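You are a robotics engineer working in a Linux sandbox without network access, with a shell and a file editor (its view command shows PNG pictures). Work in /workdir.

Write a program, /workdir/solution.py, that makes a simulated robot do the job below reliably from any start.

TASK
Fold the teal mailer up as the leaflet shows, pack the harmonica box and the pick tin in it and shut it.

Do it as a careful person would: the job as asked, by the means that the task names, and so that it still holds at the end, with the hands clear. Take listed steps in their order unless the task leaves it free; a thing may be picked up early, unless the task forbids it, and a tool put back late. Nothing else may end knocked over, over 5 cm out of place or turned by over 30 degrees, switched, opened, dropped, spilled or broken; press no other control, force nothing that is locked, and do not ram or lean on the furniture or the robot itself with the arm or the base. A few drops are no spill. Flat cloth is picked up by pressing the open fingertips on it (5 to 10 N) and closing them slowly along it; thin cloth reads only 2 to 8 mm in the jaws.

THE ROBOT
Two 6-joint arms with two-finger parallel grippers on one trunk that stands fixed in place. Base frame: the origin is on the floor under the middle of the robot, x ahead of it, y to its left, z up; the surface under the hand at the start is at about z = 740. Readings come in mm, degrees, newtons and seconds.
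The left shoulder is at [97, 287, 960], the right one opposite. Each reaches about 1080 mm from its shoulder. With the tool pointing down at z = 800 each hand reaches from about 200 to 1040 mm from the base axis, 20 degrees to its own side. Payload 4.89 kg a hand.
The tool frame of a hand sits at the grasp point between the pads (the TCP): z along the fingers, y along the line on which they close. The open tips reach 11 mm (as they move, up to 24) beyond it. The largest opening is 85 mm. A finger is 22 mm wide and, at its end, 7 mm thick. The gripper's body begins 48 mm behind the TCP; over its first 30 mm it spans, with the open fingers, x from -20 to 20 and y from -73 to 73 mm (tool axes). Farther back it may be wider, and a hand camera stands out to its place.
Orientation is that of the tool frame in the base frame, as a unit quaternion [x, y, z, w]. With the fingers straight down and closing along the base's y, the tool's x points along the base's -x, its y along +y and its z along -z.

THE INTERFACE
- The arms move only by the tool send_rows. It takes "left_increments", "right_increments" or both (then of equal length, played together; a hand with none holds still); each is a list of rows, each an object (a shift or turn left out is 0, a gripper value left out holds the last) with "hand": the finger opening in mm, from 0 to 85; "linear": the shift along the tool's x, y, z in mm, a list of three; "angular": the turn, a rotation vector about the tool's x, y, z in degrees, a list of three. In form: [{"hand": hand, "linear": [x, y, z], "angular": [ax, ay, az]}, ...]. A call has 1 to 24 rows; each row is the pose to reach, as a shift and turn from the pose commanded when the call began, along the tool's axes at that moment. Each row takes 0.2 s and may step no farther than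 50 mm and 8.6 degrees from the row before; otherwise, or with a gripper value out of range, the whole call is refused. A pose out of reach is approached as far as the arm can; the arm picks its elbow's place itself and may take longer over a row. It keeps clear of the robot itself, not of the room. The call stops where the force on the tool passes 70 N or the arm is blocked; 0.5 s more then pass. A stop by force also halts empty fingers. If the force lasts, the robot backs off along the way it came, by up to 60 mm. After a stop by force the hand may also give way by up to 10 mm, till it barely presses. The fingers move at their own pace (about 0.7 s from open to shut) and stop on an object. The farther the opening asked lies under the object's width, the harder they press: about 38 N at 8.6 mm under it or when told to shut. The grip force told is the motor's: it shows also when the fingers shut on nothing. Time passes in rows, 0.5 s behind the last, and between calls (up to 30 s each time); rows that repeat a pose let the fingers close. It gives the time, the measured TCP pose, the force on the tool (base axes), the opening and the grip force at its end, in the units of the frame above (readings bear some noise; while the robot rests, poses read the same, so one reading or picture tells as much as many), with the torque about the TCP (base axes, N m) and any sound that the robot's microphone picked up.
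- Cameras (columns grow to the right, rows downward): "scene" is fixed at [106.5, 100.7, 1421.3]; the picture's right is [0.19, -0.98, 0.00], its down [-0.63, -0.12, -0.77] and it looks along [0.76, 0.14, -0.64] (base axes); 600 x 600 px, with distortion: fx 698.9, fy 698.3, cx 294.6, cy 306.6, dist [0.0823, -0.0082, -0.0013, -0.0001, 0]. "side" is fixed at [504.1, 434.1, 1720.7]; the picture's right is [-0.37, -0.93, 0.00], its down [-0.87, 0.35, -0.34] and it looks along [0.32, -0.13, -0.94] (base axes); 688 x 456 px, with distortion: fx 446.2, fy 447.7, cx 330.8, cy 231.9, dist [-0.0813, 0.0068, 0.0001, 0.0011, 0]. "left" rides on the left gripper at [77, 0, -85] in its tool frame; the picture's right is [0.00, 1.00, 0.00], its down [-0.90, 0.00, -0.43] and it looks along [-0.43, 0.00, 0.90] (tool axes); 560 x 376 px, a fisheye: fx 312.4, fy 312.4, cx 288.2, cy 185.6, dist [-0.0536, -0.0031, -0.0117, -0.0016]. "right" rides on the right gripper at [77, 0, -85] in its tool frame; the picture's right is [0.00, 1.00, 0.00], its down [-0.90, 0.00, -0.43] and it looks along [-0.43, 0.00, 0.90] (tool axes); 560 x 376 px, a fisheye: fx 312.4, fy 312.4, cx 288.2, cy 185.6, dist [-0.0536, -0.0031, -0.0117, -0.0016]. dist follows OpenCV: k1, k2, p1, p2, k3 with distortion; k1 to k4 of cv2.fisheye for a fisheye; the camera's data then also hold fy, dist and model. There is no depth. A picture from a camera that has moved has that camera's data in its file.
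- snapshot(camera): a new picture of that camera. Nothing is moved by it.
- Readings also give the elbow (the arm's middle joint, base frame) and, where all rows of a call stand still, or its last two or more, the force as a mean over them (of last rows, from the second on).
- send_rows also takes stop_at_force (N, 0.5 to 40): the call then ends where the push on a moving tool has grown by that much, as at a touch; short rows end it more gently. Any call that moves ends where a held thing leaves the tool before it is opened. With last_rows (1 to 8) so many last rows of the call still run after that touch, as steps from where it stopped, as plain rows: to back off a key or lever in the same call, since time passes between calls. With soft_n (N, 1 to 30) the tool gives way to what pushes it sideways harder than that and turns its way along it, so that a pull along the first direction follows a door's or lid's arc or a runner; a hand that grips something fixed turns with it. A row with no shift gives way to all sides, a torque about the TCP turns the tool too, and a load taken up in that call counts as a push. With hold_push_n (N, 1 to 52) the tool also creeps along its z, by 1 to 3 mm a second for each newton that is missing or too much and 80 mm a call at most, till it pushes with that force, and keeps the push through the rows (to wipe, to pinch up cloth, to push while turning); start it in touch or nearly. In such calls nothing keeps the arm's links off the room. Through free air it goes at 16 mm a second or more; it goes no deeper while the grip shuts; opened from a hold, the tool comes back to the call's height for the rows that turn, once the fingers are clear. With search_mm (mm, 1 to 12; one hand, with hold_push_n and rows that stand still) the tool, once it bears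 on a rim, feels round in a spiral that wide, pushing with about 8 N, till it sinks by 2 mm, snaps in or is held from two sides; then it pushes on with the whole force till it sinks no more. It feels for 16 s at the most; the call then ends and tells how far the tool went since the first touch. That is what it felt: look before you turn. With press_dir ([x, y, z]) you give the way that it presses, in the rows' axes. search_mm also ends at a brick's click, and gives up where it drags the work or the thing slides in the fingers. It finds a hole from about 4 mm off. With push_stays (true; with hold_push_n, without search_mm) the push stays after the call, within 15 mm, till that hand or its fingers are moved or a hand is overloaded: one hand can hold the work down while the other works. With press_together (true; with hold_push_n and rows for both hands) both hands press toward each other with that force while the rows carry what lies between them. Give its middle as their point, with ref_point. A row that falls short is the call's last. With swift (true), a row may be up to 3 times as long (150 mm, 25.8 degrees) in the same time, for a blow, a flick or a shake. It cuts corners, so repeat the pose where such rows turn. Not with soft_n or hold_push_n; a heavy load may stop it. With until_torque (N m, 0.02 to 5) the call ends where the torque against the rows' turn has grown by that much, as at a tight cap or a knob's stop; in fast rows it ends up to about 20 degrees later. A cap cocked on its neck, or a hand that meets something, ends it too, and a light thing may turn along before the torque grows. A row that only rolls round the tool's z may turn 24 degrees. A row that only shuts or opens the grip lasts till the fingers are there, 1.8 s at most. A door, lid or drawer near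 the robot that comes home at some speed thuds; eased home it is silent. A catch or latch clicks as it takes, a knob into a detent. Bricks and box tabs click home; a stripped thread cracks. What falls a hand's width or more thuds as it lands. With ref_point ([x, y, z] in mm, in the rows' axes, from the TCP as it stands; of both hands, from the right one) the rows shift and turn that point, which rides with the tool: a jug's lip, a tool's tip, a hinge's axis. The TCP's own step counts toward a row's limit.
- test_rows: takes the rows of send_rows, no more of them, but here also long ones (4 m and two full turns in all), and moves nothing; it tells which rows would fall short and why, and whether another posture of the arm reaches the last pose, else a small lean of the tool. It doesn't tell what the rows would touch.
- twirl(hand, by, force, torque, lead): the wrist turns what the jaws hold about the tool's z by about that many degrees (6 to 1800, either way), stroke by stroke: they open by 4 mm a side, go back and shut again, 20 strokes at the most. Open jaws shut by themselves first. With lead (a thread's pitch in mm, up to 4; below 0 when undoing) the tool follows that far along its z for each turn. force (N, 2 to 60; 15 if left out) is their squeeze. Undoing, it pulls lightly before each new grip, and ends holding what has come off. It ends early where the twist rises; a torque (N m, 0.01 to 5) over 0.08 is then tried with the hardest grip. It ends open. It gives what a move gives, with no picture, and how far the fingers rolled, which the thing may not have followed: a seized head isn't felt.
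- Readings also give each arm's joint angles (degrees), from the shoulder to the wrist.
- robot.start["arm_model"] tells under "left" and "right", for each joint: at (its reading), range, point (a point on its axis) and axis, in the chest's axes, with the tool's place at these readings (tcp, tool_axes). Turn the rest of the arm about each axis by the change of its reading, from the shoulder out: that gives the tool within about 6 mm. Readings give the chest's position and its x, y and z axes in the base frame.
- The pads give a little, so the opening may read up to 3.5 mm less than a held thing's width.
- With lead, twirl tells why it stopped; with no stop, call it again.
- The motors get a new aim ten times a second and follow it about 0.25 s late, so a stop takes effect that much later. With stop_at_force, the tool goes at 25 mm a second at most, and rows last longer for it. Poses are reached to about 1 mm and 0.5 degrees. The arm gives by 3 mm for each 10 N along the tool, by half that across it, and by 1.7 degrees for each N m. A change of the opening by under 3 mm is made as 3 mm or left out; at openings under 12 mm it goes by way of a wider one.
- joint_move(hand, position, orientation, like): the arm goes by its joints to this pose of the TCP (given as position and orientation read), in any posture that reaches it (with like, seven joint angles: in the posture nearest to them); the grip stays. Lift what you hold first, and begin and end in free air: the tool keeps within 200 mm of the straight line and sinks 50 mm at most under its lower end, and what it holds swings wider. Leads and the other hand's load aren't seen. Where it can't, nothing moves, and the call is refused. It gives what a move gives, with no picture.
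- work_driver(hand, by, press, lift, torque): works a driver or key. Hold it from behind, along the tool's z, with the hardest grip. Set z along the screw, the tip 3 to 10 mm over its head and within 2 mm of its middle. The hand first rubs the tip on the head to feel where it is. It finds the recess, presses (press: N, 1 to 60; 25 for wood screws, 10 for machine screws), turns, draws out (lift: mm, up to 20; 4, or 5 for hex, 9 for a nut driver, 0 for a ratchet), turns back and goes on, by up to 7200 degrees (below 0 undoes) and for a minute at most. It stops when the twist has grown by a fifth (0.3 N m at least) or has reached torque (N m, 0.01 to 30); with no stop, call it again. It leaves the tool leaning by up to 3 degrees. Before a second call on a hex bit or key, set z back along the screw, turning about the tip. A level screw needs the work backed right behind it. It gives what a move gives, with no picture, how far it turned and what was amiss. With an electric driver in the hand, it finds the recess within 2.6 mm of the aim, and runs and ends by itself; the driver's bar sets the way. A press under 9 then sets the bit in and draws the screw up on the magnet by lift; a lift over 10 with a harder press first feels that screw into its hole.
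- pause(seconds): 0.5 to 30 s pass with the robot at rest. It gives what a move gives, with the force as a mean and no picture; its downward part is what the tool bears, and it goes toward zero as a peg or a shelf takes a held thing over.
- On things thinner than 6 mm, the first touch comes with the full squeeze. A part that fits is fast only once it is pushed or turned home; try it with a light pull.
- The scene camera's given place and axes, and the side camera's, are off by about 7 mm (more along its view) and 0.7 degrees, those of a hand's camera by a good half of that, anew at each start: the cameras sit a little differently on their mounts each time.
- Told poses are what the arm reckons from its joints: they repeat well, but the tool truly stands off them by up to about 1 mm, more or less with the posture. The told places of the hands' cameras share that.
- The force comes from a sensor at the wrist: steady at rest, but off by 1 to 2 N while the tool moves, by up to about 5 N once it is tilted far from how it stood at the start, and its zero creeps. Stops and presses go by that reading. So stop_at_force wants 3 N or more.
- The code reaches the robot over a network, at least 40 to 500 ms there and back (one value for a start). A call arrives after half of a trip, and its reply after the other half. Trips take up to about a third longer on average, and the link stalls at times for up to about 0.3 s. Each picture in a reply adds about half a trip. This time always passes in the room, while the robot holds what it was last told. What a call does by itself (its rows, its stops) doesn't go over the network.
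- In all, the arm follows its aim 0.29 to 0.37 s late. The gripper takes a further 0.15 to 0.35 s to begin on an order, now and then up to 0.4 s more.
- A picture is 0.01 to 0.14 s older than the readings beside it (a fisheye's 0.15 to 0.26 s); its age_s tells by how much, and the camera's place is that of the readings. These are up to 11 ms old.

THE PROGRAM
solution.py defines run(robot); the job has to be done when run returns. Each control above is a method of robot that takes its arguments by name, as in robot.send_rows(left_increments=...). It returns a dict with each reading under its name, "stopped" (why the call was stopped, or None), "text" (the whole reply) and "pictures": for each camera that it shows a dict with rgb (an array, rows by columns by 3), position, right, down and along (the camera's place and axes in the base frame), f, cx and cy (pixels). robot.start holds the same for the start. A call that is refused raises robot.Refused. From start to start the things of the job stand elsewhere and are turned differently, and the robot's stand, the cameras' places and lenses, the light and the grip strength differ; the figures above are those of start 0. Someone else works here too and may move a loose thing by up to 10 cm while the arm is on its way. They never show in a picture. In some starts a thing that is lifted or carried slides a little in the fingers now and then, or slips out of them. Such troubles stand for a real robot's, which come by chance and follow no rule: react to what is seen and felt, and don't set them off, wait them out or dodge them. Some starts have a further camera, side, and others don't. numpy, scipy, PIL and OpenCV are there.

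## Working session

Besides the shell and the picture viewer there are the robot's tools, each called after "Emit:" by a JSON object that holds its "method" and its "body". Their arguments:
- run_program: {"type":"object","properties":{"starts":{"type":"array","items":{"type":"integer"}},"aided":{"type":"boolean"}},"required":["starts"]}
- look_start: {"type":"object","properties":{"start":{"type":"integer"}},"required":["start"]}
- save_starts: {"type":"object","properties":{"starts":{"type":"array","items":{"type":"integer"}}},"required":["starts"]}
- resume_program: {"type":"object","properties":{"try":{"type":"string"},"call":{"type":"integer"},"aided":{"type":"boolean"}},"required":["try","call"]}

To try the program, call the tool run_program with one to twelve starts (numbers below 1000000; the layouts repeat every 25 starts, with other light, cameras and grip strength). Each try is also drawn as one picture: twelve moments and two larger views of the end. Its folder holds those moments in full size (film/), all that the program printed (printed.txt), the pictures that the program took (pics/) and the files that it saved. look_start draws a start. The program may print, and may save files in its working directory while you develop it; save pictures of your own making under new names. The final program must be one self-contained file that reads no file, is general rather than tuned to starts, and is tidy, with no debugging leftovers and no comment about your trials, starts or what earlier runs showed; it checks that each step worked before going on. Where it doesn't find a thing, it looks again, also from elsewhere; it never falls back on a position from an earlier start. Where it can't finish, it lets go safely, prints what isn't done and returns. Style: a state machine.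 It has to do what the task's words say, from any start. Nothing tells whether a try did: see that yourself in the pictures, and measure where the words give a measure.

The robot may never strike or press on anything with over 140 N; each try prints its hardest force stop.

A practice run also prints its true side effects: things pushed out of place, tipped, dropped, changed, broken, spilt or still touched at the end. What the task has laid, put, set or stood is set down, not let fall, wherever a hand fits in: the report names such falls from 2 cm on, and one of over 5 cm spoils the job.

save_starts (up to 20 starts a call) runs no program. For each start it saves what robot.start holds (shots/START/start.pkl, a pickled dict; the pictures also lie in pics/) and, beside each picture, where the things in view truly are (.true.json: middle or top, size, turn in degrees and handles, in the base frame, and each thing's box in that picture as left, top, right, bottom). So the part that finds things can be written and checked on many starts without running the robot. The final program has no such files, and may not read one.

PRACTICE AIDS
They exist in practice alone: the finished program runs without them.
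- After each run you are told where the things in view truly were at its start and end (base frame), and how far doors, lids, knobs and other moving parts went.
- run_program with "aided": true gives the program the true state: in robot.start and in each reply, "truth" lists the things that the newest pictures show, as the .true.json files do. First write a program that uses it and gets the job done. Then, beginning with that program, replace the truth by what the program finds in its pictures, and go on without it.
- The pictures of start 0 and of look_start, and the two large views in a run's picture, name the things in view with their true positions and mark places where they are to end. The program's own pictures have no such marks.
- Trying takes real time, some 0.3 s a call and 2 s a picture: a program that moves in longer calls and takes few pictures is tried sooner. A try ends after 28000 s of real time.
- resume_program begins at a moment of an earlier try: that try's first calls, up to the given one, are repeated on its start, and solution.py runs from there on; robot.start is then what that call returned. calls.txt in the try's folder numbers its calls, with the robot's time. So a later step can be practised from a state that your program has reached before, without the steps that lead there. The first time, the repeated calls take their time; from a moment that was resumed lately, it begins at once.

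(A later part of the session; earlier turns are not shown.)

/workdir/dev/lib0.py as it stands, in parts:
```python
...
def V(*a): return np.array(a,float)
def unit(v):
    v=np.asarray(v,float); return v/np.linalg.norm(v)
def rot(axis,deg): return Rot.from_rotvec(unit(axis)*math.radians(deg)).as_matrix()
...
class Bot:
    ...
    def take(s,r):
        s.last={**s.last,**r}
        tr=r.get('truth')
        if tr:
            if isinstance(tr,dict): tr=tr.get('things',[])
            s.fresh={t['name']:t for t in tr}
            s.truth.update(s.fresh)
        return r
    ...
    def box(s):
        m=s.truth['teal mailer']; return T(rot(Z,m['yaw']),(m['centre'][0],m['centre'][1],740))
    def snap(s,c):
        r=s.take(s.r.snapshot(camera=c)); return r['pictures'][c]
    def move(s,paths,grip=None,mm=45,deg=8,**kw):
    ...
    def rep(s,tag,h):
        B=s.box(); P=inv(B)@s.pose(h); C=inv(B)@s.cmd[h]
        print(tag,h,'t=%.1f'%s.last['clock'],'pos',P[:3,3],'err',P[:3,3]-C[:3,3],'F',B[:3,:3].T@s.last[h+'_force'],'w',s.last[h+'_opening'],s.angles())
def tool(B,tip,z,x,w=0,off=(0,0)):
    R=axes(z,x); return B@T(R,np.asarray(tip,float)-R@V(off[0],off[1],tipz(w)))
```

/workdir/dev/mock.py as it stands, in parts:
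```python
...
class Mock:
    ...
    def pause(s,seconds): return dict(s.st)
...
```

Emit:
{"method": "run_program", "body": {"starts": [0,25,50], "aided": true}}

```text
start 0: the program ran to its end; ended at 16 s after 7 calls; force stops 0; side effects: mo mailer is still touched; picture: runs/005_start0/film.png
truly, at the start (base frame, mm): teal mailer middle [787.0, 253.0, 741.0], turned -124.0 degrees; harmonica box middle [992.0, 518.0, 750.0], turned -100.0 degrees; teal mailer inside top [791.0, 251.0, 743.0], turned -124.0 degrees; pick tin middle [580.0, 46.0, 748.0], turned 59.0 degrees; yellow patch plug middle [689.0, -103.0, 747.0], turned -43.0 degrees; teal mailer front wall middle [725.0, 295.0, 741.0], turned to 0.0 degrees (shut 90.0, open 0.0); teal mailer right inner wall middle [687.0, 103.0, 741.0], turned to -0.0 degrees (shut 90.0, open 0.0); teal mailer left front ear middle [781.0, 378.0, 741.0], turned to -0.0 degrees (shut 90.0, open 0.0); yellow patch plug middle [717.0, -131.0, 747.0], turned -43.0 degrees; yellow patch lead middle [616.0, -205.0, 743.0]; teal mailer right front ear middle [670.0, 212.0, 741.0], turned to -0.0 degrees (shut 90.0, open 0.0); teal mailer right wall top middle [705.0, 130.0, 741.0], turned to -0.0 degrees (shut 90.0, open 0.0); blue patch plug middle [746.0, -159.0, 747.0], turned -43.0 degrees; teal mailer right outer wall middle [724.0, 159.0, 741.0], turned to -0.0 degrees (shut 90.0, open 0.0); teal mailer left outer wall middle [851.0, 348.0, 741.0], turned to -0.0 degrees (shut 90.0, open 0.0); blue patch lead middle [673.0, -261.0, 743.0]
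truly, at the end (base frame, mm): teal mailer middle [789.0, 253.0, 741.0], turned -124.0 degrees; harmonica box middle [992.0, 518.0, 750.0], turned -100.0 degrees; teal mailer inside top [793.0, 251.0, 743.0], turned -124.0 degrees; pick tin middle [580.0, 46.0, 748.0], turned 59.0 degrees; teal mailer right outer wall middle [726.0, 158.0, 742.0], turned to 0.0 degrees (shut 90.0, open 0.0); teal mailer back wall middle [853.0, 211.0, 741.0], turned to -0.0 degrees (shut 90.0, open 0.0); teal mailer front wall middle [727.0, 295.0, 742.0], turned to 0.0 degrees (shut 90.0, open 0.0); teal mailer right back ear middle [796.0, 129.0, 742.0], turned to 0.0 degrees (shut 90.0, open 0.0); teal mailer right front ear middle [672.0, 212.0, 742.0], turned to 0.0 degrees (shut 90.0, open 0.0); teal mailer right wall top middle [707.0, 130.0, 742.0], turned to -0.0 degrees (shut 90.0, open 0.0); teal mailer right inner wall middle [689.0, 103.0, 742.0], turned to -0.0 degrees (shut 90.0, open 0.0); teal mailer lid middle [914.0, 169.0, 741.0], turned to 0.0 degrees (shut 90.0, open 0.0); teal mailer right lid wing middle [861.0, 92.0, 742.0], turned to 0.0 degrees (shut 90.0, open 0.0); teal mailer left front ear middle [783.0, 377.0, 742.0], turned to 0.0 degrees (shut 90.0, open 0.0); teal mailer left back ear middle [907.0, 294.0, 742.0], turned to 0.0 degrees (shut 90.0, open 0.0); teal mailer left outer wall middle [853.0, 348.0, 742.0], turned to 0.0 degrees (shut 90.0, open 0.0)
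truly, parts that move: teal mailer front wall turns from 90 (shut) to 0 (open) degrees: 0 at the start, 0 to 0 on the way, 0 at the end; teal mailer right inner wall turns from 90 (shut) to 0 (open) degrees: -0 at the start, -0 to -0 on the way, -0 at the end; teal mailer left front ear turns from 90 (shut) to 0 (open) degrees: -0 at the start, -0 to -0 on the way, 0 at the end; teal mailer right front ear turns from 90 (shut) to 0 (open) degrees: -0 at the start, -0 to -0 on the way, 0 at the end; teal mailer right wall top turns from 90 (shut) to 0 (open) degrees: -0 at the start, -0 to -0 on the way, -0 at the end; teal mailer right outer wall turns from 90 (shut) to 0 (open) degrees: -0 at the start, -0 to -0 on the way, 0 at the end; teal mailer left outer wall turns from 90 (shut) to 0 (open) degrees: -0 at the start, -0 to -0 on the way, 0 at the end; teal mailer back wall turns from 90 (shut) to 0 (open) degrees: 0 at the start, 0 to 0 on the way, -0 at the end
variant 0
hold right t=6.6 pos [46.  21.8 24. ] err [-0.1  0.1 12.1] F [ 4.3 -2.4 23.1] w 0.0 {}
start left t=6.6 pos [  26.8 -122.8   25.2] err [ 0.5 -0.5  0.5] F [ 0.1 -0.4  0.2] w 0.0 {}
stopped: stopped in row 7 (left hand): the force on the tool changed by as much []
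touch left t=8.7 pos [  26.9 -117.    25.3] err [0. 0. 0.] F [-0.2 -0.1 -0.1] w 0.0 {}
edge -105.68357759666947
pre left t=10.2 pos [  25.3 -117.1   24.8] err [-0.8  0.1  0.1] F [ 0.4 -0.9 -0.1] w 0.0 {}
20 left t=12.7 pos [  25.7 -113.5   45.1] err [-0.4  0.   0.2] F [-0.  -0.1 -0.8] w 0.0 {}
50 left t=15.2 pos [ 25.4 -96.5  69.8] err [-0.7 -0.4 -0.1] F [ 0.3 -0.6 -0.6] w 0.0 {}
74.9234721660614

start 25: the program ran to its end; ended at 15 s after 7 calls; force stops 0; side effects: mo mailer is still touched; picture: runs/005_start25/film.png
truly, at the start (base frame, mm): teal mailer middle [787.0, 253.0, 741.0], turned -124.0 degrees; harmonica box middle [992.0, 518.0, 750.0], turned -100.0 degrees; teal mailer inside top [791.0, 251.0, 743.0], turned -124.0 degrees; pick tin middle [580.0, 46.0, 748.0], turned 59.0 degrees; yellow patch plug middle [689.0, -103.0, 747.0], turned -43.0 degrees; yellow patch plug middle [717.0, -131.0, 747.0], turned -43.0 degrees; blue patch plug middle [746.0, -159.0, 747.0], turned -43.0 degrees; yellow patch lead middle [616.0, -205.0, 743.0]; blue patch plug middle [774.0, -188.0, 747.0], turned -43.0 degrees; blue patch lead middle [673.0, -261.0, 743.0]; teal mailer right inner wall middle [687.0, 103.0, 741.0], turned to -0.0 degrees (shut 90.0, open 0.0); purple patch plug middle [802.0, -216.0, 747.0], turned -43.0 degrees; teal mailer right wall top middle [705.0, 130.0, 741.0], turned to -0.0 degrees (shut 90.0, open 0.0); purple patch plug middle [830.0, -244.0, 747.0], turned -43.0 degrees; purple patch lead middle [730.0, -318.0, 743.0]; teal mailer right outer wall middle [724.0, 159.0, 741.0], turned to -0.0 degrees (shut 90.0, open 0.0)
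truly, at the end (base frame, mm): teal mailer middle [788.0, 254.0, 742.0], turned -124.0 degrees; harmonica box middle [992.0, 518.0, 750.0], turned -100.0 degrees; teal mailer inside top [791.0, 251.0, 743.0], turned -124.0 degrees; pick tin middle [580.0, 46.0, 748.0], turned 59.0 degrees; teal mailer front wall middle [725.0, 296.0, 742.0], turned to -0.0 degrees (shut 90.0, open 0.0); teal mailer right outer wall middle [724.0, 159.0, 742.0], turned to 0.0 degrees (shut 90.0, open 0.0); teal mailer back wall middle [851.0, 211.0, 742.0], turned to 0.0 degrees (shut 90.0, open 0.0); teal mailer right back ear middle [794.0, 129.0, 742.0], turned to 0.0 degrees (shut 90.0, open 0.0); teal mailer right front ear middle [671.0, 212.0, 742.0], turned to 0.0 degrees (shut 90.0, open 0.0); teal mailer right wall top middle [706.0, 131.0, 742.0], turned to -0.0 degrees (shut 90.0, open 0.0); teal mailer right inner wall middle [687.0, 103.0, 742.0], turned to -0.0 degrees (shut 90.0, open 0.0); teal mailer lid middle [913.0, 170.0, 742.0], turned to -0.0 degrees (shut 90.0, open 0.0); teal mailer right lid wing middle [860.0, 92.0, 742.0], turned to 0.0 degrees (shut 90.0, open 0.0); teal mailer left front ear middle [781.0, 378.0, 742.0], turned to 0.0 degrees (shut 90.0, open 0.0); teal mailer left back ear middle [905.0, 295.0, 742.0], turned to 0.0 degrees (shut 90.0, open 0.0); teal mailer left outer wall middle [851.0, 348.0, 742.0], turned to -0.0 degrees (shut 90.0, open 0.0)
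truly, parts that move: teal mailer right inner wall turns from 90 (shut) to 0 (open) degrees: -0 at the start, -0 to -0 on the way, -0 at the end; teal mailer right wall top turns from 90 (shut) to 0 (open) degrees: -0 at the start, -0 to -0 on the way, -0 at the end; teal mailer right outer wall turns from 90 (shut) to 0 (open) degrees: -0 at the start, -0 to -0 on the way, 0 at the end; teal mailer front wall turns from 90 (shut) to 0 (open) degrees: 0 at the start, 0 to 0 on the way, -0 at the end; teal mailer back wall turns from 90 (shut) to 0 (open) degrees: 0 at the start, 0 to 0 on the way, 0 at the end; teal mailer right back ear turns from 90 (shut) to 0 (open) degrees: 0 at the start, 0 to 0 on the way, 0 at the end; teal mailer right front ear turns from 90 (shut) to 0 (open) degrees: 0 at the start, 0 to 0 on the way, 0 at the end; teal mailer left front ear turns from 90 (shut) to 0 (open) degrees: 0 at the start, 0 to 0 on the way, 0 at the end
variant 1
hold right t=6.5 pos [46.1 21.7 24.7] err [ 0.1 -0.  12.8] F [ 8.3 -3.5 20.8] w 0.0 {}
start left t=6.5 pos [  26.4 -119.    25.2] err [ 0.  -0.7  0.5] F [-0.1  0.4  0.6] w 0.0 {}
stopped: stopped in row 8 (left hand): the force on the tool changed by as much []
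touch left t=8.7 pos [  26.8 -110.6   26.7] err [0. 0. 0.] F [0.3 1.7 3. ] w 0.0 {}
edge -103.33250329998026
pre left t=10.2 pos [  26.3 -110.6   25.7] err [-0.1 -1.2  1. ] F [ 2.8 -2.7  8.5] w 0.0 {}
20 left t=12.7 pos [  25.3 -107.1   42.2] err [-1.1 -1.1 -1.9] F [-0.1  0.2 -0.5] w 0.0 {}
50 left t=15.1 pos [ 26.  -89.8  66. ] err [-0.4 -0.7 -2.1] F [ 0.2  0.4 -0.5] w 0.0 {}
72.78157472610474

start 50: the program ran to its end; ended at 16 s after 7 calls; force stops 0; side effects: mo mailer is still touched; picture: runs/005_start50/film.png
truly, at the start (base frame, mm): teal mailer middle [787.0, 253.0, 741.0], turned -124.0 degrees; harmonica box middle [992.0, 518.0, 750.0], turned -100.0 degrees; teal mailer inside top [791.0, 251.0, 743.0], turned -124.0 degrees; pick tin middle [580.0, 46.0, 748.0], turned 59.0 degrees; yellow patch plug middle [689.0, -103.0, 747.0], turned -43.0 degrees; yellow patch plug middle [717.0, -131.0, 747.0], turned -43.0 degrees; yellow patch lead middle [616.0, -205.0, 743.0]; blue patch plug middle [746.0, -159.0, 747.0], turned -43.0 degrees; teal mailer right inner wall middle [687.0, 103.0, 741.0], turned to -0.0 degrees (shut 90.0, open 0.0); blue patch plug middle [774.0, -188.0, 747.0], turned -43.0 degrees; blue patch lead middle [673.0, -261.0, 743.0]; teal mailer right wall top middle [705.0, 130.0, 741.0], turned to -0.0 degrees (shut 90.0, open 0.0); purple patch plug middle [802.0, -216.0, 747.0], turned -43.0 degrees; teal mailer right outer wall middle [724.0, 159.0, 741.0], turned to -0.0 degrees (shut 90.0, open 0.0); teal mailer right back ear middle [794.0, 129.0, 741.0], turned to 0.0 degrees (shut 90.0, open 0.0); purple patch plug middle [830.0, -244.0, 747.0], turned -43.0 degrees
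truly, at the end (base frame, mm): teal mailer middle [788.0, 254.0, 741.0], turned -124.0 degrees; harmonica box middle [992.0, 518.0, 750.0], turned -100.0 degrees; teal mailer inside top [791.0, 251.0, 743.0], turned -124.0 degrees; pick tin middle [580.0, 46.0, 748.0], turned 59.0 degrees; teal mailer back wall middle [851.0, 211.0, 741.0], turned to 0.0 degrees (shut 90.0, open 0.0); teal mailer right outer wall middle [724.0, 159.0, 742.0], turned to 0.0 degrees (shut 90.0, open 0.0); teal mailer front wall middle [725.0, 296.0, 742.0], turned to -0.0 degrees (shut 90.0, open 0.0); teal mailer right back ear middle [794.0, 129.0, 742.0], turned to 0.0 degrees (shut 90.0, open 0.0); teal mailer right front ear middle [671.0, 212.0, 742.0], turned to 0.0 degrees (shut 90.0, open 0.0); teal mailer right wall top middle [706.0, 131.0, 742.0], turned to -0.0 degrees (shut 90.0, open 0.0); teal mailer lid middle [913.0, 170.0, 741.0], turned to -0.0 degrees (shut 90.0, open 0.0); teal mailer right inner wall middle [687.0, 103.0, 742.0], turned to -0.0 degrees (shut 90.0, open 0.0); teal mailer right lid wing middle [860.0, 92.0, 742.0], turned to 0.0 degrees (shut 90.0, open 0.0); teal mailer left front ear middle [781.0, 378.0, 742.0], turned to 0.0 degrees (shut 90.0, open 0.0); teal mailer left back ear middle [905.0, 295.0, 742.0], turned to 0.0 degrees (shut 90.0, open 0.0); teal mailer left outer wall middle [851.0, 348.0, 742.0], turned to 0.0 degrees (shut 90.0, open 0.0)
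truly, parts that move: teal mailer right inner wall turns from 90 (shut) to 0 (open) degrees: -0 at the start, -0 to -0 on the way, -0 at the end; teal mailer right wall top turns from 90 (shut) to 0 (open) degrees: -0 at the start, -0 to -0 on the way, -0 at the end; teal mailer right outer wall turns from 90 (shut) to 0 (open) degrees: -0 at the start, -0 to -0 on the way, 0 at the end; teal mailer right back ear turns from 90 (shut) to 0 (open) degrees: 0 at the start, 0 to 0 on the way, 0 at the end; teal mailer front wall turns from 90 (shut) to 0 (open) degrees: 0 at the start, 0 to 0 on the way, -0 at the end; teal mailer back wall turns from 90 (shut) to 0 (open) degrees: 0 at the start, 0 to 0 on the way, 0 at the end; teal mailer right front ear turns from 90 (shut) to 0 (open) degrees: 0 at the start, 0 to 0 on the way, 0 at the end; teal mailer left front ear turns from 90 (shut) to 0 (open) degrees: 0 at the start, 0 to 0 on the way, 0 at the end
variant 2
hold right t=6.6 pos [45.9 21.5 23.8] err [-0.2 -0.2 11.9] F [ 5.3 -1.5 18.1] w 0.0 {}
start left t=6.6 pos [  27.3 -105.6   30.5] err [ 0.9 -0.2  0.5] F [ 1.2 -0.2  0. ] w 29.5 {}
stopped: stopped in row 8 (left hand): the force on the tool changed by as much []
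touch left t=9.2 pos [ 26.3 -96.2  30.7] err [0. 0. 0.] F [0.5 0.7 2.2] w 29.5 {}
edge -101.87480412638342
pre left t=10.7 pos [ 26.4 -96.   30.7] err [-0.  -0.9  0.7] F [ 1.  -0.6  3. ] w 29.5 {}
20 left t=13.2 pos [ 26.3 -92.1  48.7] err [-0.1 -0.3 -0.2] F [ 1.1  0.3 -0.2] w 29.5 {}
50 left t=15.7 pos [ 26.5 -75.8  71.9] err [ 0.1 -0.5 -0.4] F [ 0.7  0.1 -0.5] w 29.5 {}
78.79679942131042
```

```bash
ls /workdir/runs
```

```text
003_start0
004_start0
004_start25
004_start50
005_start0
005_start25
005_start50
```

```bash
cd /workdir/dev; cat > e2.py <<'E'
def run(robot):
    b=Bot(robot); B=b.box(); t0=time.time()
    var={574:0,528:1}.get(round(robot.start['left_position'][0]),2); print('variant',var)
    zr=unit((-0.7,0,-1)); xr=(0,1,0)
    if var==0: w=0; L=lambda y,z,x=25: tool(B,(x,y,z),(0,0,-1),(0,-1,0),off=(-11,0)); 
    if var==1: w=0; L=lambda y,z,x=25: tool(B,(x,y,z),(0,0,-1),(-1,0,0),off=(0,7)); 
    if var==2: w=40; L=lambda y,z,x=25: tool(B,(x,y,z),(0,0,-1),(-1,0,0),w=40,off=(0,-20)); 
    H=lambda z: tool(B,(25,32,z),zr,xr,off=(0,7))
    z0=-1.5
    if var==2:
        L=lambda y,z,x=25: tool(B,(x,y,z),rot((1,0,0),8)@(0,0,-1),(-1,0,0),w=40,off=(0,-20)); z0=-0.5
    b.move({'left':[L(-112,80),L(-112,6),L(-112,z0),L(-112,z0)],'right':[H(100),H(8),H(-8),H(-8)]},{'left':w,'right':0})
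    b.rep('hold','right'); b.rep('start','left')
    R=60.2-3.5
    def arc(a,R): return L(-45.5-R*math.cos(math.radians(a)),z0+R*math.sin(math.radians(a)))
    b.move({'left':[L(-108,z0),L(-105,z0)]+[arc(0,R)]*3}); b.rep('pre','left')
    b.move({'left':[arc(a,R) for a in (2,5,8,12,16,20,20,20)]}); b.rep('20','left')
    if b.truth['teal mailer front wall']['now']<5 and 'teal mailer front wall' in b.fresh: return
    b.move({'left':[arc(a,R) for a in (25,30,35,40,45,50,55,60,60,60)]}); b.snap('side'); b.rep('60','left')
    if b.truth['teal mailer front wall']['now']<5: return
    def P(a,r=45,d=0):
        a=math.radians(a); u=V(0,-math.cos(a),math.sin(a)); n=V(0,-math.sin(a),-math.cos(a))
        return tool(B,V(25,-45.5,1.5)+r*u+(1.5+d)*n,rot((1,0,0),30)@(0,0,-1),(0,-1,0),off=(-11,0))
    b.move({'left':[arc(60,R+10),L(-135,70)]},{'left':0}); b.rep('free','left')
    b.move({'left':[P(40,110),P(30,90)]+[P(a,52) for a in (45,60,70,80,90,90,90)]}); b.rep('90','left')
    b.move({'left':[P(90,52,20),P(90,52,40)]}); b.rep('free','left')
    b.move({'left':[P(a,45) for a in (80,90,100,110,120,120,120)]}); b.rep('120','left')
    b.move({'left':[P(100,52),P(90,52,40)]}); b.rep('free','left')
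    b.move({'left':[P(a,45) for a in (90,100,110,120,130,140,140,140)]}); b.rep('140','left')
    b.move({'left':[P(110,52),P(90,52,40)]}); b.rep('free','left')
    b.take(robot.pause(seconds=5)); b.rep('later','left')
    print(time.time()-t0)
E
cat lib0.py e2.py > ../solution.py; python3 mock.py ../solution.py 0|grep IK;  python3 mock.py ../solution.py 25|grep IK;  python3 mock.py ../solution.py 1|grep IK
```

```text
IK? right [ 35.   86.9   0.  121.8  87.7 -93.2] -2.8991219150852885
Traceback (most recent call last):
  File "/workdir/dev/mock.py", line 28, in <module>
    g={}; exec(open(sys.argv[1]).read(),g); m=Mock(int(sys.argv[2])); g['run'](m); print('clock',m.st['clock'],'calls',m.calls)
                                                                      ~~~~~~~~^^^
  File "<string>", line 128, in run
KeyError: 'teal mailer front wall'
```

Emit:
{"method": "run_program", "body": {"starts": [0,25,50], "aided": true}}

```text
start 0: the program ran to its end; ended at 10 s after 3 calls; force stops 0; side effects: mo mailer is still touched; picture: runs/006_start0/film.png
truly, at the start (base frame, mm): teal mailer middle [787.0, 253.0, 741.0], turned -124.0 degrees; harmonica box middle [992.0, 518.0, 750.0], turned -100.0 degrees; teal mailer inside top [791.0, 251.0, 743.0], turned -124.0 degrees; pick tin middle [580.0, 46.0, 748.0], turned 59.0 degrees; yellow patch plug middle [689.0, -103.0, 747.0], turned -43.0 degrees; teal mailer front wall middle [725.0, 295.0, 741.0], turned to 0.0 degrees (shut 90.0, open 0.0); teal mailer right inner wall middle [687.0, 103.0, 741.0], turned to -0.0 degrees (shut 90.0, open 0.0); teal mailer left front ear middle [781.0, 378.0, 741.0], turned to -0.0 degrees (shut 90.0, open 0.0); yellow patch plug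 middle [717.0, -131.0, 747.0], turned -43.0 degrees; yellow patch lead middle [616.0, -205.0, 743.0]; teal mailer right front ear middle [670.0, 212.0, 741.0], turned to -0.0 degrees (shut 90.0, open 0.0); teal mailer right wall top middle [705.0, 130.0, 741.0], turned to -0.0 degrees (shut 90.0, open 0.0); blue patch plug middle [746.0, -159.0, 747.0], turned -43.0 degrees; teal mailer right outer wall middle [724.0, 159.0, 741.0], turned to -0.0 degrees (shut 90.0, open 0.0); teal mailer left outer wall middle [851.0, 348.0, 741.0], turned to -0.0 degrees (shut 90.0, open 0.0); blue patch lead middle [673.0, -261.0, 743.0]
truly, at the end (base frame, mm): teal mailer middle [789.0, 253.0, 741.0], turned -124.0 degrees; harmonica box middle [992.0, 518.0, 750.0], turned -100.0 degrees; teal mailer inside top [793.0, 250.0, 743.0], turned -124.0 degrees; pick tin middle [580.0, 46.0, 748.0], turned 59.0 degrees; teal mailer front wall middle [726.0, 295.0, 742.0], turned to 0.5 degrees (shut 90.0, open 0.0); teal mailer back wall middle [853.0, 210.0, 742.0], turned to 0.0 degrees (shut 90.0, open 0.0); teal mailer right back ear middle [796.0, 129.0, 742.0], turned to 0.0 degrees (shut 90.0, open 0.0); teal mailer right outer wall middle [726.0, 158.0, 742.0], turned to 0.0 degrees (shut 90.0, open 0.0); teal mailer right front ear middle [672.0, 211.0, 742.0], turned to 0.0 degrees (shut 90.0, open 0.0); teal mailer right wall top middle [707.0, 130.0, 742.0], turned to -0.0 degrees (shut 90.0, open 0.0); teal mailer lid middle [914.0, 169.0, 742.0], turned to 0.0 degrees (shut 90.0, open 0.0); teal mailer right lid wing middle [862.0, 91.0, 742.0], turned to 0.0 degrees (shut 90.0, open 0.0); teal mailer left front ear middle [783.0, 377.0, 742.0], turned to 0.0 degrees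 (shut 90.0, open 0.0); teal mailer left back ear middle [906.0, 294.0, 742.0], turned to 0.0 degrees (shut 90.0, open 0.0); teal mailer right inner wall middle [689.0, 102.0, 742.0], turned to -0.0 degrees (shut 90.0, open 0.0); teal mailer left outer wall middle [853.0, 347.0, 742.0], turned to 0.0 degrees (shut 90.0, open 0.0)
truly, parts that move: teal mailer front wall turns from 90 (shut) to 0 (open) degrees: 0 at the start, 0 to 0.5 on the way, 0.5 at the end; teal mailer right inner wall turns from 90 (shut) to 0 (open) degrees: -0 at the start, -0 to -0 on the way, -0 at the end; teal mailer left front ear turns from 90 (shut) to 0 (open) degrees: -0 at the start, -0 to -0 on the way, 0 at the end; teal mailer right front ear turns from 90 (shut) to 0 (open) degrees: -0 at the start, -0 to -0 on the way, 0 at the end; teal mailer right wall top turns from 90 (shut) to 0 (open) degrees: -0 at the start, -0 to -0 on the way, -0 at the end; teal mailer right outer wall turns from 90 (shut) to 0 (open) degrees: -0 at the start, -0 to -0 on the way, 0 at the end; teal mailer left outer wall turns from 90 (shut) to 0 (open) degrees: -0 at the start, -0 to -0 on the way, 0 at the end; teal mailer back wall turns from 90 (shut) to 0 (open) degrees: 0 at the start, 0 to 0 on the way, 0 at the end
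variant 0
hold right t=5.7 pos [34.1 32.1 23.8] err [-0.6  0.4  7.8] F [-0.2 -0.5 16.8] w 0.0 {}
start left t=5.7 pos [  26.7 -123.1   23.8] err [0.3 0.2 0.9] F [0.4 0.4 1.6] w 0.0 {}
pre left t=7.6 pos [  25.9 -116.8   23.7] err [-0.2 -1.9  0.8] F [ 0.  -7.2  2.8] w 0.0 {}
20 left t=10.1 pos [  26.1 -111.5   42.7] err [-0.  -0.   0.4] F [ 0.3 -0.3 -0.8] w 0.0 {'front wall': 0.5}

start 25: the program ran to its end; ended at 34 s after 13 calls; force stops 0; side effects: mo mailer is still touched; picture: runs/006_start25/film.png
truly, at the start (base frame, mm): teal mailer middle [787.0, 253.0, 741.0], turned -124.0 degrees; harmonica box middle [992.0, 518.0, 750.0], turned -100.0 degrees; teal mailer inside top [791.0, 251.0, 743.0], turned -124.0 degrees; pick tin middle [580.0, 46.0, 748.0], turned 59.0 degrees; yellow patch plug middle [689.0, -103.0, 747.0], turned -43.0 degrees; yellow patch plug middle [717.0, -131.0, 747.0], turned -43.0 degrees; blue patch plug middle [746.0, -159.0, 747.0], turned -43.0 degrees; yellow patch lead middle [616.0, -205.0, 743.0]; blue patch plug middle [774.0, -188.0, 747.0], turned -43.0 degrees; blue patch lead middle [673.0, -261.0, 743.0]; teal mailer right inner wall middle [687.0, 103.0, 741.0], turned to -0.0 degrees (shut 90.0, open 0.0); purple patch plug middle [802.0, -216.0, 747.0], turned -43.0 degrees; teal mailer right wall top middle [705.0, 130.0, 741.0], turned to -0.0 degrees (shut 90.0, open 0.0); purple patch plug middle [830.0, -244.0, 747.0], turned -43.0 degrees; purple patch lead middle [730.0, -318.0, 743.0]; teal mailer right outer wall middle [724.0, 159.0, 741.0], turned to -0.0 degrees (shut 90.0, open 0.0)
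truly, at the end (base frame, mm): teal mailer middle [790.0, 253.0, 741.0], turned -124.0 degrees; harmonica box middle [992.0, 518.0, 750.0], turned -100.0 degrees; teal mailer inside top [793.0, 251.0, 743.0], turned -124.0 degrees; pick tin middle [580.0, 46.0, 748.0], turned 59.0 degrees; teal mailer back wall middle [853.0, 211.0, 742.0], turned to 0.2 degrees (shut 90.0, open 0.0); teal mailer front wall middle [729.0, 293.0, 754.0], turned to 24.5 degrees (shut 90.0, open 0.0); teal mailer right back ear middle [797.0, 129.0, 742.0], turned to 0.0 degrees (shut 90.0, open 0.0); teal mailer right outer wall middle [727.0, 158.0, 742.0], turned to 0.5 degrees (shut 90.0, open 0.0); teal mailer right front ear middle [675.0, 210.0, 753.0], turned to 0.0 degrees (shut 90.0, open 0.0); teal mailer right wall top middle [708.0, 130.0, 742.0], turned to -0.0 degrees (shut 90.0, open 0.0); teal mailer lid middle [915.0, 170.0, 742.0], turned to -0.0 degrees (shut 90.0, open 0.0); teal mailer right lid wing middle [862.0, 92.0, 742.0], turned to 0.0 degrees (shut 90.0, open 0.0); teal mailer left back ear middle [907.0, 295.0, 742.0], turned to 0.0 degrees (shut 90.0, open 0.0); teal mailer left front ear middle [785.0, 376.0, 753.0], turned to 0.0 degrees (shut 90.0, open 0.0); teal mailer right inner wall middle [690.0, 102.0, 742.0], turned to -0.0 degrees (shut 90.0, open 0.0); teal mailer left outer wall middle [853.0, 348.0, 742.0], turned to 0.5 degrees (shut 90.0, open 0.0)
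truly, parts that move: teal mailer right inner wall turns from 90 (shut) to 0 (open) degrees: -0 at the start, -0 to -0 on the way, -0 at the end; teal mailer right wall top turns from 90 (shut) to 0 (open) degrees: -0 at the start, -0 to -0 on the way, -0 at the end; teal mailer right outer wall turns from 90 (shut) to 0 (open) degrees: -0 at the start, -0 to 0.5 on the way, 0.5 at the end; teal mailer front wall turns from 90 (shut) to 0 (open) degrees: 0 at the start, 0 to 54.3 on the way, 24.5 at the end; teal mailer back wall turns from 90 (shut) to 0 (open) degrees: 0 at the start, 0 to 1.9 on the way, 0.2 at the end; teal mailer right back ear turns from 90 (shut) to 0 (open) degrees: 0 at the start, 0 to 0 on the way, 0 at the end; teal mailer right front ear turns from 90 (shut) to 0 (open) degrees: 0 at the start, 0 to 0 on the way, 0 at the end; teal mailer lid turns from 90 (shut) to 0 (open) degrees: -0 at the start, -0 to -0 on the way, -0 at the end
variant 1
hold right t=5.7 pos [34.3 31.9 24.7] err [-0.4  0.2  8.7] F [ 4.4 -2.2 13.9] w 0.0 {}
start left t=5.7 pos [  26.5 -119.5   24.3] err [ 0.1 -0.3  1.4] F [-0.1  0.4  1.8] w 0.0 {}
pre left t=7.5 pos [  25.9 -111.5   24.2] err [-0.5 -2.   1.3] F [-0.6 -5.9  3.5] w 0.0 {}
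20 left t=10.0 pos [  25.5 -109.7   41.1] err [-0.6 -2.3 -1.2] F [-0.6 -6.1 -1.5] w 0.0 {'front wall': 11.5, 'back wall': 1.9}
60 left t=12.9 pos [ 26.4 -85.4  73.9] err [-0.3 -2.1  1.9] F [ 0.3 -7.3  3.9] w 0.0 {'front wall': 54.3, 'right outer wall': 0.5, 'left outer wall': 0.5}
free left t=14.6 pos [  27.  -144.7   94.6] err [ 0.4 -0.2  0.2] F [-0.1  0.5  0. ] w 0.0 {'right outer wall': 0.5, 'front wall': 24.5, 'left outer wall': 0.5}
90 left t=19.5 pos [ 26.5 -71.4  69.3] err [-0.1 -0.1  0.2] F [ 0.8 -1.3  1.3] w 0.0 {'front wall': 24.5, 'right outer wall': 0.5, 'left outer wall': 0.5}
free left t=20.8 pos [  26.5 -110.8   69.9] err [-0.2  0.4  0.8] F [ 0.7 -1.1  1.3] w 0.0 {'front wall': 24.5, 'right outer wall': 0.5, 'left outer wall': 0.5}
120 left t=23.1 pos [ 26.7 -48.6  57.2] err [ 0.  -0.   0.3] F [ 1.2 -1.   1.7] w 0.0 {'front wall': 24.5, 'right outer wall': 0.5, 'left outer wall': 0.5}
free left t=24.5 pos [  27.6 -111.    69.4] err [0.9 0.3 0.3] F [ 1.1 -0.6  1.1] w 0.0 {'front wall': 24.5, 'right outer wall': 0.5, 'left outer wall': 0.5}
140 left t=27.0 pos [ 26.8 -36.3  47.4] err [ 0.1 -0.1  0.2] F [ 1.  -0.9  1.7] w 0.0 {'front wall': 24.5, 'right outer wall': 0.5, 'left outer wall': 0.5}
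free left t=28.4 pos [  26.9 -110.8   69.6] err [0.3 0.5 0.5] F [ 1.1 -0.4  1.2] w 0.0 {'front wall': 24.5, 'right outer wall': 0.5, 'left outer wall': 0.5}
later left t=34.1 pos [  26.8 -110.6   69.6] err [0.2 0.6 0.5] F [ 1.1 -0.4  1.2] w 0.0 {'front wall': 24.5, 'right outer wall': 0.5, 'left outer wall': 0.5}
160.38278126716614

start 50: the program ran to its end; ended at 10 s after 3 calls; force stops 0; side effects: mo mailer is still touched; picture: runs/006_start50/film.png
truly, at the start (base frame, mm): teal mailer middle [787.0, 253.0, 741.0], turned -124.0 degrees; harmonica box middle [992.0, 518.0, 750.0], turned -100.0 degrees; teal mailer inside top [791.0, 251.0, 743.0], turned -124.0 degrees; pick tin middle [580.0, 46.0, 748.0], turned 59.0 degrees; yellow patch plug middle [689.0, -103.0, 747.0], turned -43.0 degrees; yellow patch plug middle [717.0, -131.0, 747.0], turned -43.0 degrees; yellow patch lead middle [616.0, -205.0, 743.0]; blue patch plug middle [746.0, -159.0, 747.0], turned -43.0 degrees; teal mailer right inner wall middle [687.0, 103.0, 741.0], turned to -0.0 degrees (shut 90.0, open 0.0); blue patch plug middle [774.0, -188.0, 747.0], turned -43.0 degrees; blue patch lead middle [673.0, -261.0, 743.0]; teal mailer right wall top middle [705.0, 130.0, 741.0], turned to -0.0 degrees (shut 90.0, open 0.0); purple patch plug middle [802.0, -216.0, 747.0], turned -43.0 degrees; teal mailer right outer wall middle [724.0, 159.0, 741.0], turned to -0.0 degrees (shut 90.0, open 0.0); teal mailer right back ear middle [794.0, 129.0, 741.0], turned to 0.0 degrees (shut 90.0, open 0.0); purple patch plug middle [830.0, -244.0, 747.0], turned -43.0 degrees
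truly, at the end (base frame, mm): teal mailer middle [789.0, 253.0, 741.0], turned -124.0 degrees; harmonica box middle [992.0, 518.0, 750.0], turned -100.0 degrees; teal mailer inside top [792.0, 251.0, 743.0], turned -124.0 degrees; pick tin middle [580.0, 46.0, 748.0], turned 59.0 degrees; teal mailer front wall middle [726.0, 295.0, 742.0], turned to 0.0 degrees (shut 90.0, open 0.0); teal mailer back wall middle [852.0, 211.0, 742.0], turned to 0.2 degrees (shut 90.0, open 0.0); teal mailer right back ear middle [795.0, 129.0, 742.0], turned to 0.0 degrees (shut 90.0, open 0.0); teal mailer right front ear middle [672.0, 212.0, 742.0], turned to 0.0 degrees (shut 90.0, open 0.0); teal mailer right outer wall middle [725.0, 158.0, 742.0], turned to 0.1 degrees (shut 90.0, open 0.0); teal mailer right wall top middle [707.0, 130.0, 742.0], turned to -0.0 degrees (shut 90.0, open 0.0); teal mailer lid middle [914.0, 169.0, 742.0], turned to 0.1 degrees (shut 90.0, open 0.0); teal mailer left front ear middle [782.0, 377.0, 742.0], turned to 0.0 degrees (shut 90.0, open 0.0); teal mailer right lid wing middle [861.0, 92.0, 742.0], turned to 0.0 degrees (shut 90.0, open 0.0); teal mailer left back ear middle [906.0, 295.0, 742.0], turned to 0.0 degrees (shut 90.0, open 0.0); teal mailer right inner wall middle [688.0, 103.0, 742.0], turned to -0.0 degrees (shut 90.0, open 0.0); teal mailer left outer wall middle [852.0, 348.0, 742.0], turned to 0.1 degrees (shut 90.0, open 0.0)
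truly, parts that move: teal mailer right inner wall turns from 90 (shut) to 0 (open) degrees: -0 at the start, -0 to -0 on the way, -0 at the end; teal mailer right wall top turns from 90 (shut) to 0 (open) degrees: -0 at the start, -0 to -0 on the way, -0 at the end; teal mailer right outer wall turns from 90 (shut) to 0 (open) degrees: -0 at the start, -0 to 0.1 on the way, 0.1 at the end; teal mailer right back ear turns from 90 (shut) to 0 (open) degrees: 0 at the start, 0 to 0 on the way, 0 at the end; teal mailer front wall turns from 90 (shut) to 0 (open) degrees: 0 at the start, 0 to 0 on the way, 0 at the end; teal mailer back wall turns from 90 (shut) to 0 (open) degrees: 0 at the start, 0 to 0.2 on the way, 0.2 at the end; teal mailer right front ear turns from 90 (shut) to 0 (open) degrees: 0 at the start, 0 to 0 on the way, 0 at the end; teal mailer lid turns from 90 (shut) to 0 (open) degrees: -0 at the start, -0 to 0.1 on the way, 0.1 at the end
variant 2
hold right t=5.7 pos [34.1 32.1 23.6] err [-0.5  0.3  7.6] F [ 2.  -1.3 12.4] w 0.0 {}
start left t=5.7 pos [ 26.8 -96.   25.2] err [ 0.4 -0.4  0.2] F [ 0.4 -0.1  0.5] w 40.0 {}
pre left t=7.6 pos [ 26.3 -89.   25.1] err [ 0.2 -1.8  0.1] F [-0.1 -4.8  0.4] w 40.7 {}
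20 left t=10.1 pos [ 26.5 -84.3  44.5] err [ 0.4 -0.5  0.2] F [ 0.4 -0.1 -0.2] w 40.0 {}
```

```bash
cd /workdir/dev; cat ../runs/006_start25/calls.txt | head -8; cat > e3.py <<'E'
def run(robot):
    b=Bot(robot); B=b.box(); t0=time.time()
    def P(a,r=45,d=0):
        a=math.radians(a); u=V(0,-math.cos(a),math.sin(a)); n=V(0,-math.sin(a),-math.cos(a))
        return tool(B,V(25,-45.5,1.5)+r*u+(1.5+d)*n,rot((1,0,0),30)@(0,0,-1),(0,-1,0),off=(-11,0))
    b.move({'left':[P(15,80),P(15,56),P(25,54)]+[P(a,52) for a in (35,45,60,70,70,70)]}); b.rep('70','left')
    b.move({'left':[P(a,52) for a in (80,90,90,90)]}); b.rep('90','left')
    b.move({'left':[P(a,52) for a in (75,75,75)]}); b.rep('75','left')
    b.move({'left':[P(40,52)]}); b.rep('free','left')
    b.move({'left':[P(a,48) for a in (60,80,100,120,120,120)]}); b.rep('120','left')
    b.move({'left':[P(100,52),P(60,52)]}); b.rep('free','left')
    b.move({'left':[P(a,45) for a in (90,110,130,145,145,145)]}); b.rep('145','left')
    b.move({'left':[P(110,52),P(80,52)]}); b.rep('free','left')
    b.take(robot.pause(seconds=5)); b.rep('later','left')
    b.snap('side'); b.snap('right'); b.snap('left')
    print(time.time()-t0)
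E
cat lib0.py e3.py > ../solution.py
```

```text
1 5.7 s send_rows
2 7.5 s send_rows
3 10.0 s send_rows
4 12.9 s send_rows
5 13.0 s snapshot
6 14.6 s send_rows
7 19.5 s send_rows
8 20.8 s send_rows
```

Emit:
{"method": "resume_program", "body": {"try": "006_start25", "call": 6, "aided": true}}

```text
start 25: the program ran to its end; ended at 37 s after 12 calls; force stops 0; side effects: mo mailer is still touched; mo mailer front is still touched; picture: runs/007_start25/film.png
truly, at the start (base frame, mm): teal mailer middle [787.0, 253.0, 741.0], turned -124.0 degrees; harmonica box middle [992.0, 518.0, 750.0], turned -100.0 degrees; teal mailer inside top [791.0, 251.0, 743.0], turned -124.0 degrees; pick tin middle [580.0, 46.0, 748.0], turned 59.0 degrees; yellow patch plug middle [689.0, -103.0, 747.0], turned -43.0 degrees; yellow patch plug middle [717.0, -131.0, 747.0], turned -43.0 degrees; blue patch plug middle [746.0, -159.0, 747.0], turned -43.0 degrees; yellow patch lead middle [616.0, -205.0, 743.0]; blue patch plug middle [774.0, -188.0, 747.0], turned -43.0 degrees; blue patch lead middle [673.0, -261.0, 743.0]; teal mailer right inner wall middle [687.0, 103.0, 741.0], turned to -0.0 degrees (shut 90.0, open 0.0); purple patch plug middle [802.0, -216.0, 747.0], turned -43.0 degrees; teal mailer right wall top middle [705.0, 130.0, 741.0], turned to -0.0 degrees (shut 90.0, open 0.0); purple patch plug middle [830.0, -244.0, 747.0], turned -43.0 degrees; purple patch lead middle [730.0, -318.0, 743.0]; teal mailer right outer wall middle [724.0, 159.0, 741.0], turned to -0.0 degrees (shut 90.0, open 0.0)
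truly, at the end (base frame, mm): teal mailer middle [790.0, 253.0, 741.0], turned -124.0 degrees; harmonica box middle [992.0, 518.0, 750.0], turned -100.0 degrees; teal mailer inside top [793.0, 251.0, 743.0], turned -124.0 degrees; pick tin middle [580.0, 46.0, 748.0], turned 59.0 degrees; teal mailer front wall middle [747.0, 281.0, 771.0], turned to 79.7 degrees (shut 90.0, open 0.0); teal mailer back wall middle [853.0, 211.0, 742.0], turned to 0.2 degrees (shut 90.0, open 0.0); teal mailer right back ear middle [797.0, 129.0, 742.0], turned to 0.0 degrees (shut 90.0, open 0.0); teal mailer right outer wall middle [727.0, 158.0, 742.0], turned to 0.0 degrees (shut 90.0, open 0.0); teal mailer right front ear middle [692.0, 198.0, 770.0], turned to -0.4 degrees (shut 90.0, open 0.0); teal mailer right wall top middle [708.0, 130.0, 742.0], turned to -0.0 degrees (shut 90.0, open 0.0); teal mailer lid middle [915.0, 170.0, 742.0], turned to -0.0 degrees (shut 90.0, open 0.0); teal mailer left front ear middle [802.0, 364.0, 770.0], turned to -0.4 degrees (shut 90.0, open 0.0); teal mailer right lid wing middle [863.0, 92.0, 742.0], turned to 0.0 degrees (shut 90.0, open 0.0); teal mailer left back ear middle [907.0, 295.0, 742.0], turned to 0.0 degrees (shut 90.0, open 0.0); teal mailer right inner wall middle [690.0, 102.0, 742.0], turned to -0.0 degrees (shut 90.0, open 0.0); teal mailer left outer wall middle [853.0, 348.0, 742.0], turned to 0.0 degrees (shut 90.0, open 0.0)
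truly, parts that move: teal mailer right inner wall turns from 90 (shut) to 0 (open) degrees: -0 at the start, -0 to -0 on the way, -0 at the end; teal mailer right wall top turns from 90 (shut) to 0 (open) degrees: -0 at the start, -0 to -0 on the way, -0 at the end; teal mailer right outer wall turns from 90 (shut) to 0 (open) degrees: -0 at the start, -0 to 0.5 on the way, 0 at the end; teal mailer front wall turns from 90 (shut) to 0 (open) degrees: 0 at the start, 0 to 141 on the way, 79.7 at the end; teal mailer back wall turns from 90 (shut) to 0 (open) degrees: 0 at the start, 0 to 1.9 on the way, 0.2 at the end; teal mailer right back ear turns from 90 (shut) to 0 (open) degrees: 0 at the start, 0 to 0 on the way, 0 at the end; teal mailer right front ear turns from 90 (shut) to 0 (open) degrees: 0 at the start, -12.3 to 0 on the way, -0.4 at the end; teal mailer lid turns from 90 (shut) to 0 (open) degrees: -0 at the start, -0 to -0 on the way, -0 at the end
70 left t=19.5 pos [ 24.5 -87.5  64.7] err [-0.5 -1.  -0.8] F [ 0.9 -4.4  0.7] w 0.0 {'front wall': 67.7, 'right outer wall': 0.5, 'left outer wall': 0.5}
90 left t=21.2 pos [ 24.5 -69.2  69. ] err [-0.5 -0.5 -0.1] F [ 1.4 -4.1  0.5] w 0.0 {'front wall': 88.5, 'right outer wall': 0.5, 'left outer wall': 0.5}
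75 left t=22.6 pos [ 24.9 -82.1  66.7] err [-0.1  0.  -0.3] F [ 0.1 -1.8  1.7] w 0.0 {'front wall': 74.6, 'right outer wall': 0.5, 'left outer wall': 0.5}
free left t=23.8 pos [  25.  -107.7   49.4] err [ 0.   0.3 -0. ] F [ 0.9 -0.8  1.7] w 0.0 {'front wall': 43.7, 'right outer wall': 0.5, 'left outer wall': 0.5}
120 left t=25.8 pos [ 24.3 -44.5  59.3] err [-0.7  0.  -0.2] F [ 0.1 -4.5  1.9] w 0.0 {'front wall': 119.4, 'right outer wall': 0.5, 'left outer wall': 0.5}
free left t=27.1 pos [ 24.7 -93.6  60.8] err [-0.3  0.9 -0.6] F [ 0.9 -0.8  1.5] w 0.0 {'front wall': 60.8, 'right outer wall': 0.5, 'left outer wall': 0.5}
145 left t=29.2 pos [ 24.4 -33.3  45.4] err [-0.6 -2.   1.2] F [-0.1 -9.9  6.7] w 0.0 {'front wall': 141.0, 'right front ear': -12.3, 'left front ear': -12.3}
free left t=30.4 pos [ 24.4 -77.3  67.9] err [-0.6  0.5 -0.2] F [ 1.3 -1.3  1.3] w 0.0 {'front wall': 80.0}
later left t=36.1 pos [ 24.6 -77.6  67.9] err [-0.4  0.1 -0.2] F [ 0.8 -1.2  1.7] w 0.0 {'front wall': 79.7}
124.79132866859436
```

```bash
cd /workdir; ls runs/007_start25/pics; python3 -c "
from PIL import Image
import glob
r=sorted(glob.glob('runs/007_start25/pics/*_right.png'))[-1]; l=sorted(glob.glob('runs/007_start25/pics/*_left.png'))[-1]
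W=Image.new('RGB',(1680,564))
W.paste(Image.open(r).resize((840,564),Image.LANCZOS),(0,0)); W.paste(Image.open(l).resize((840,564),Image.LANCZOS),(840,0)); W.save('tmp/a.png')"
```

```text
022_side.json
022_side.png
023_right.json
023_right.png
024_left.json
024_left.png
```

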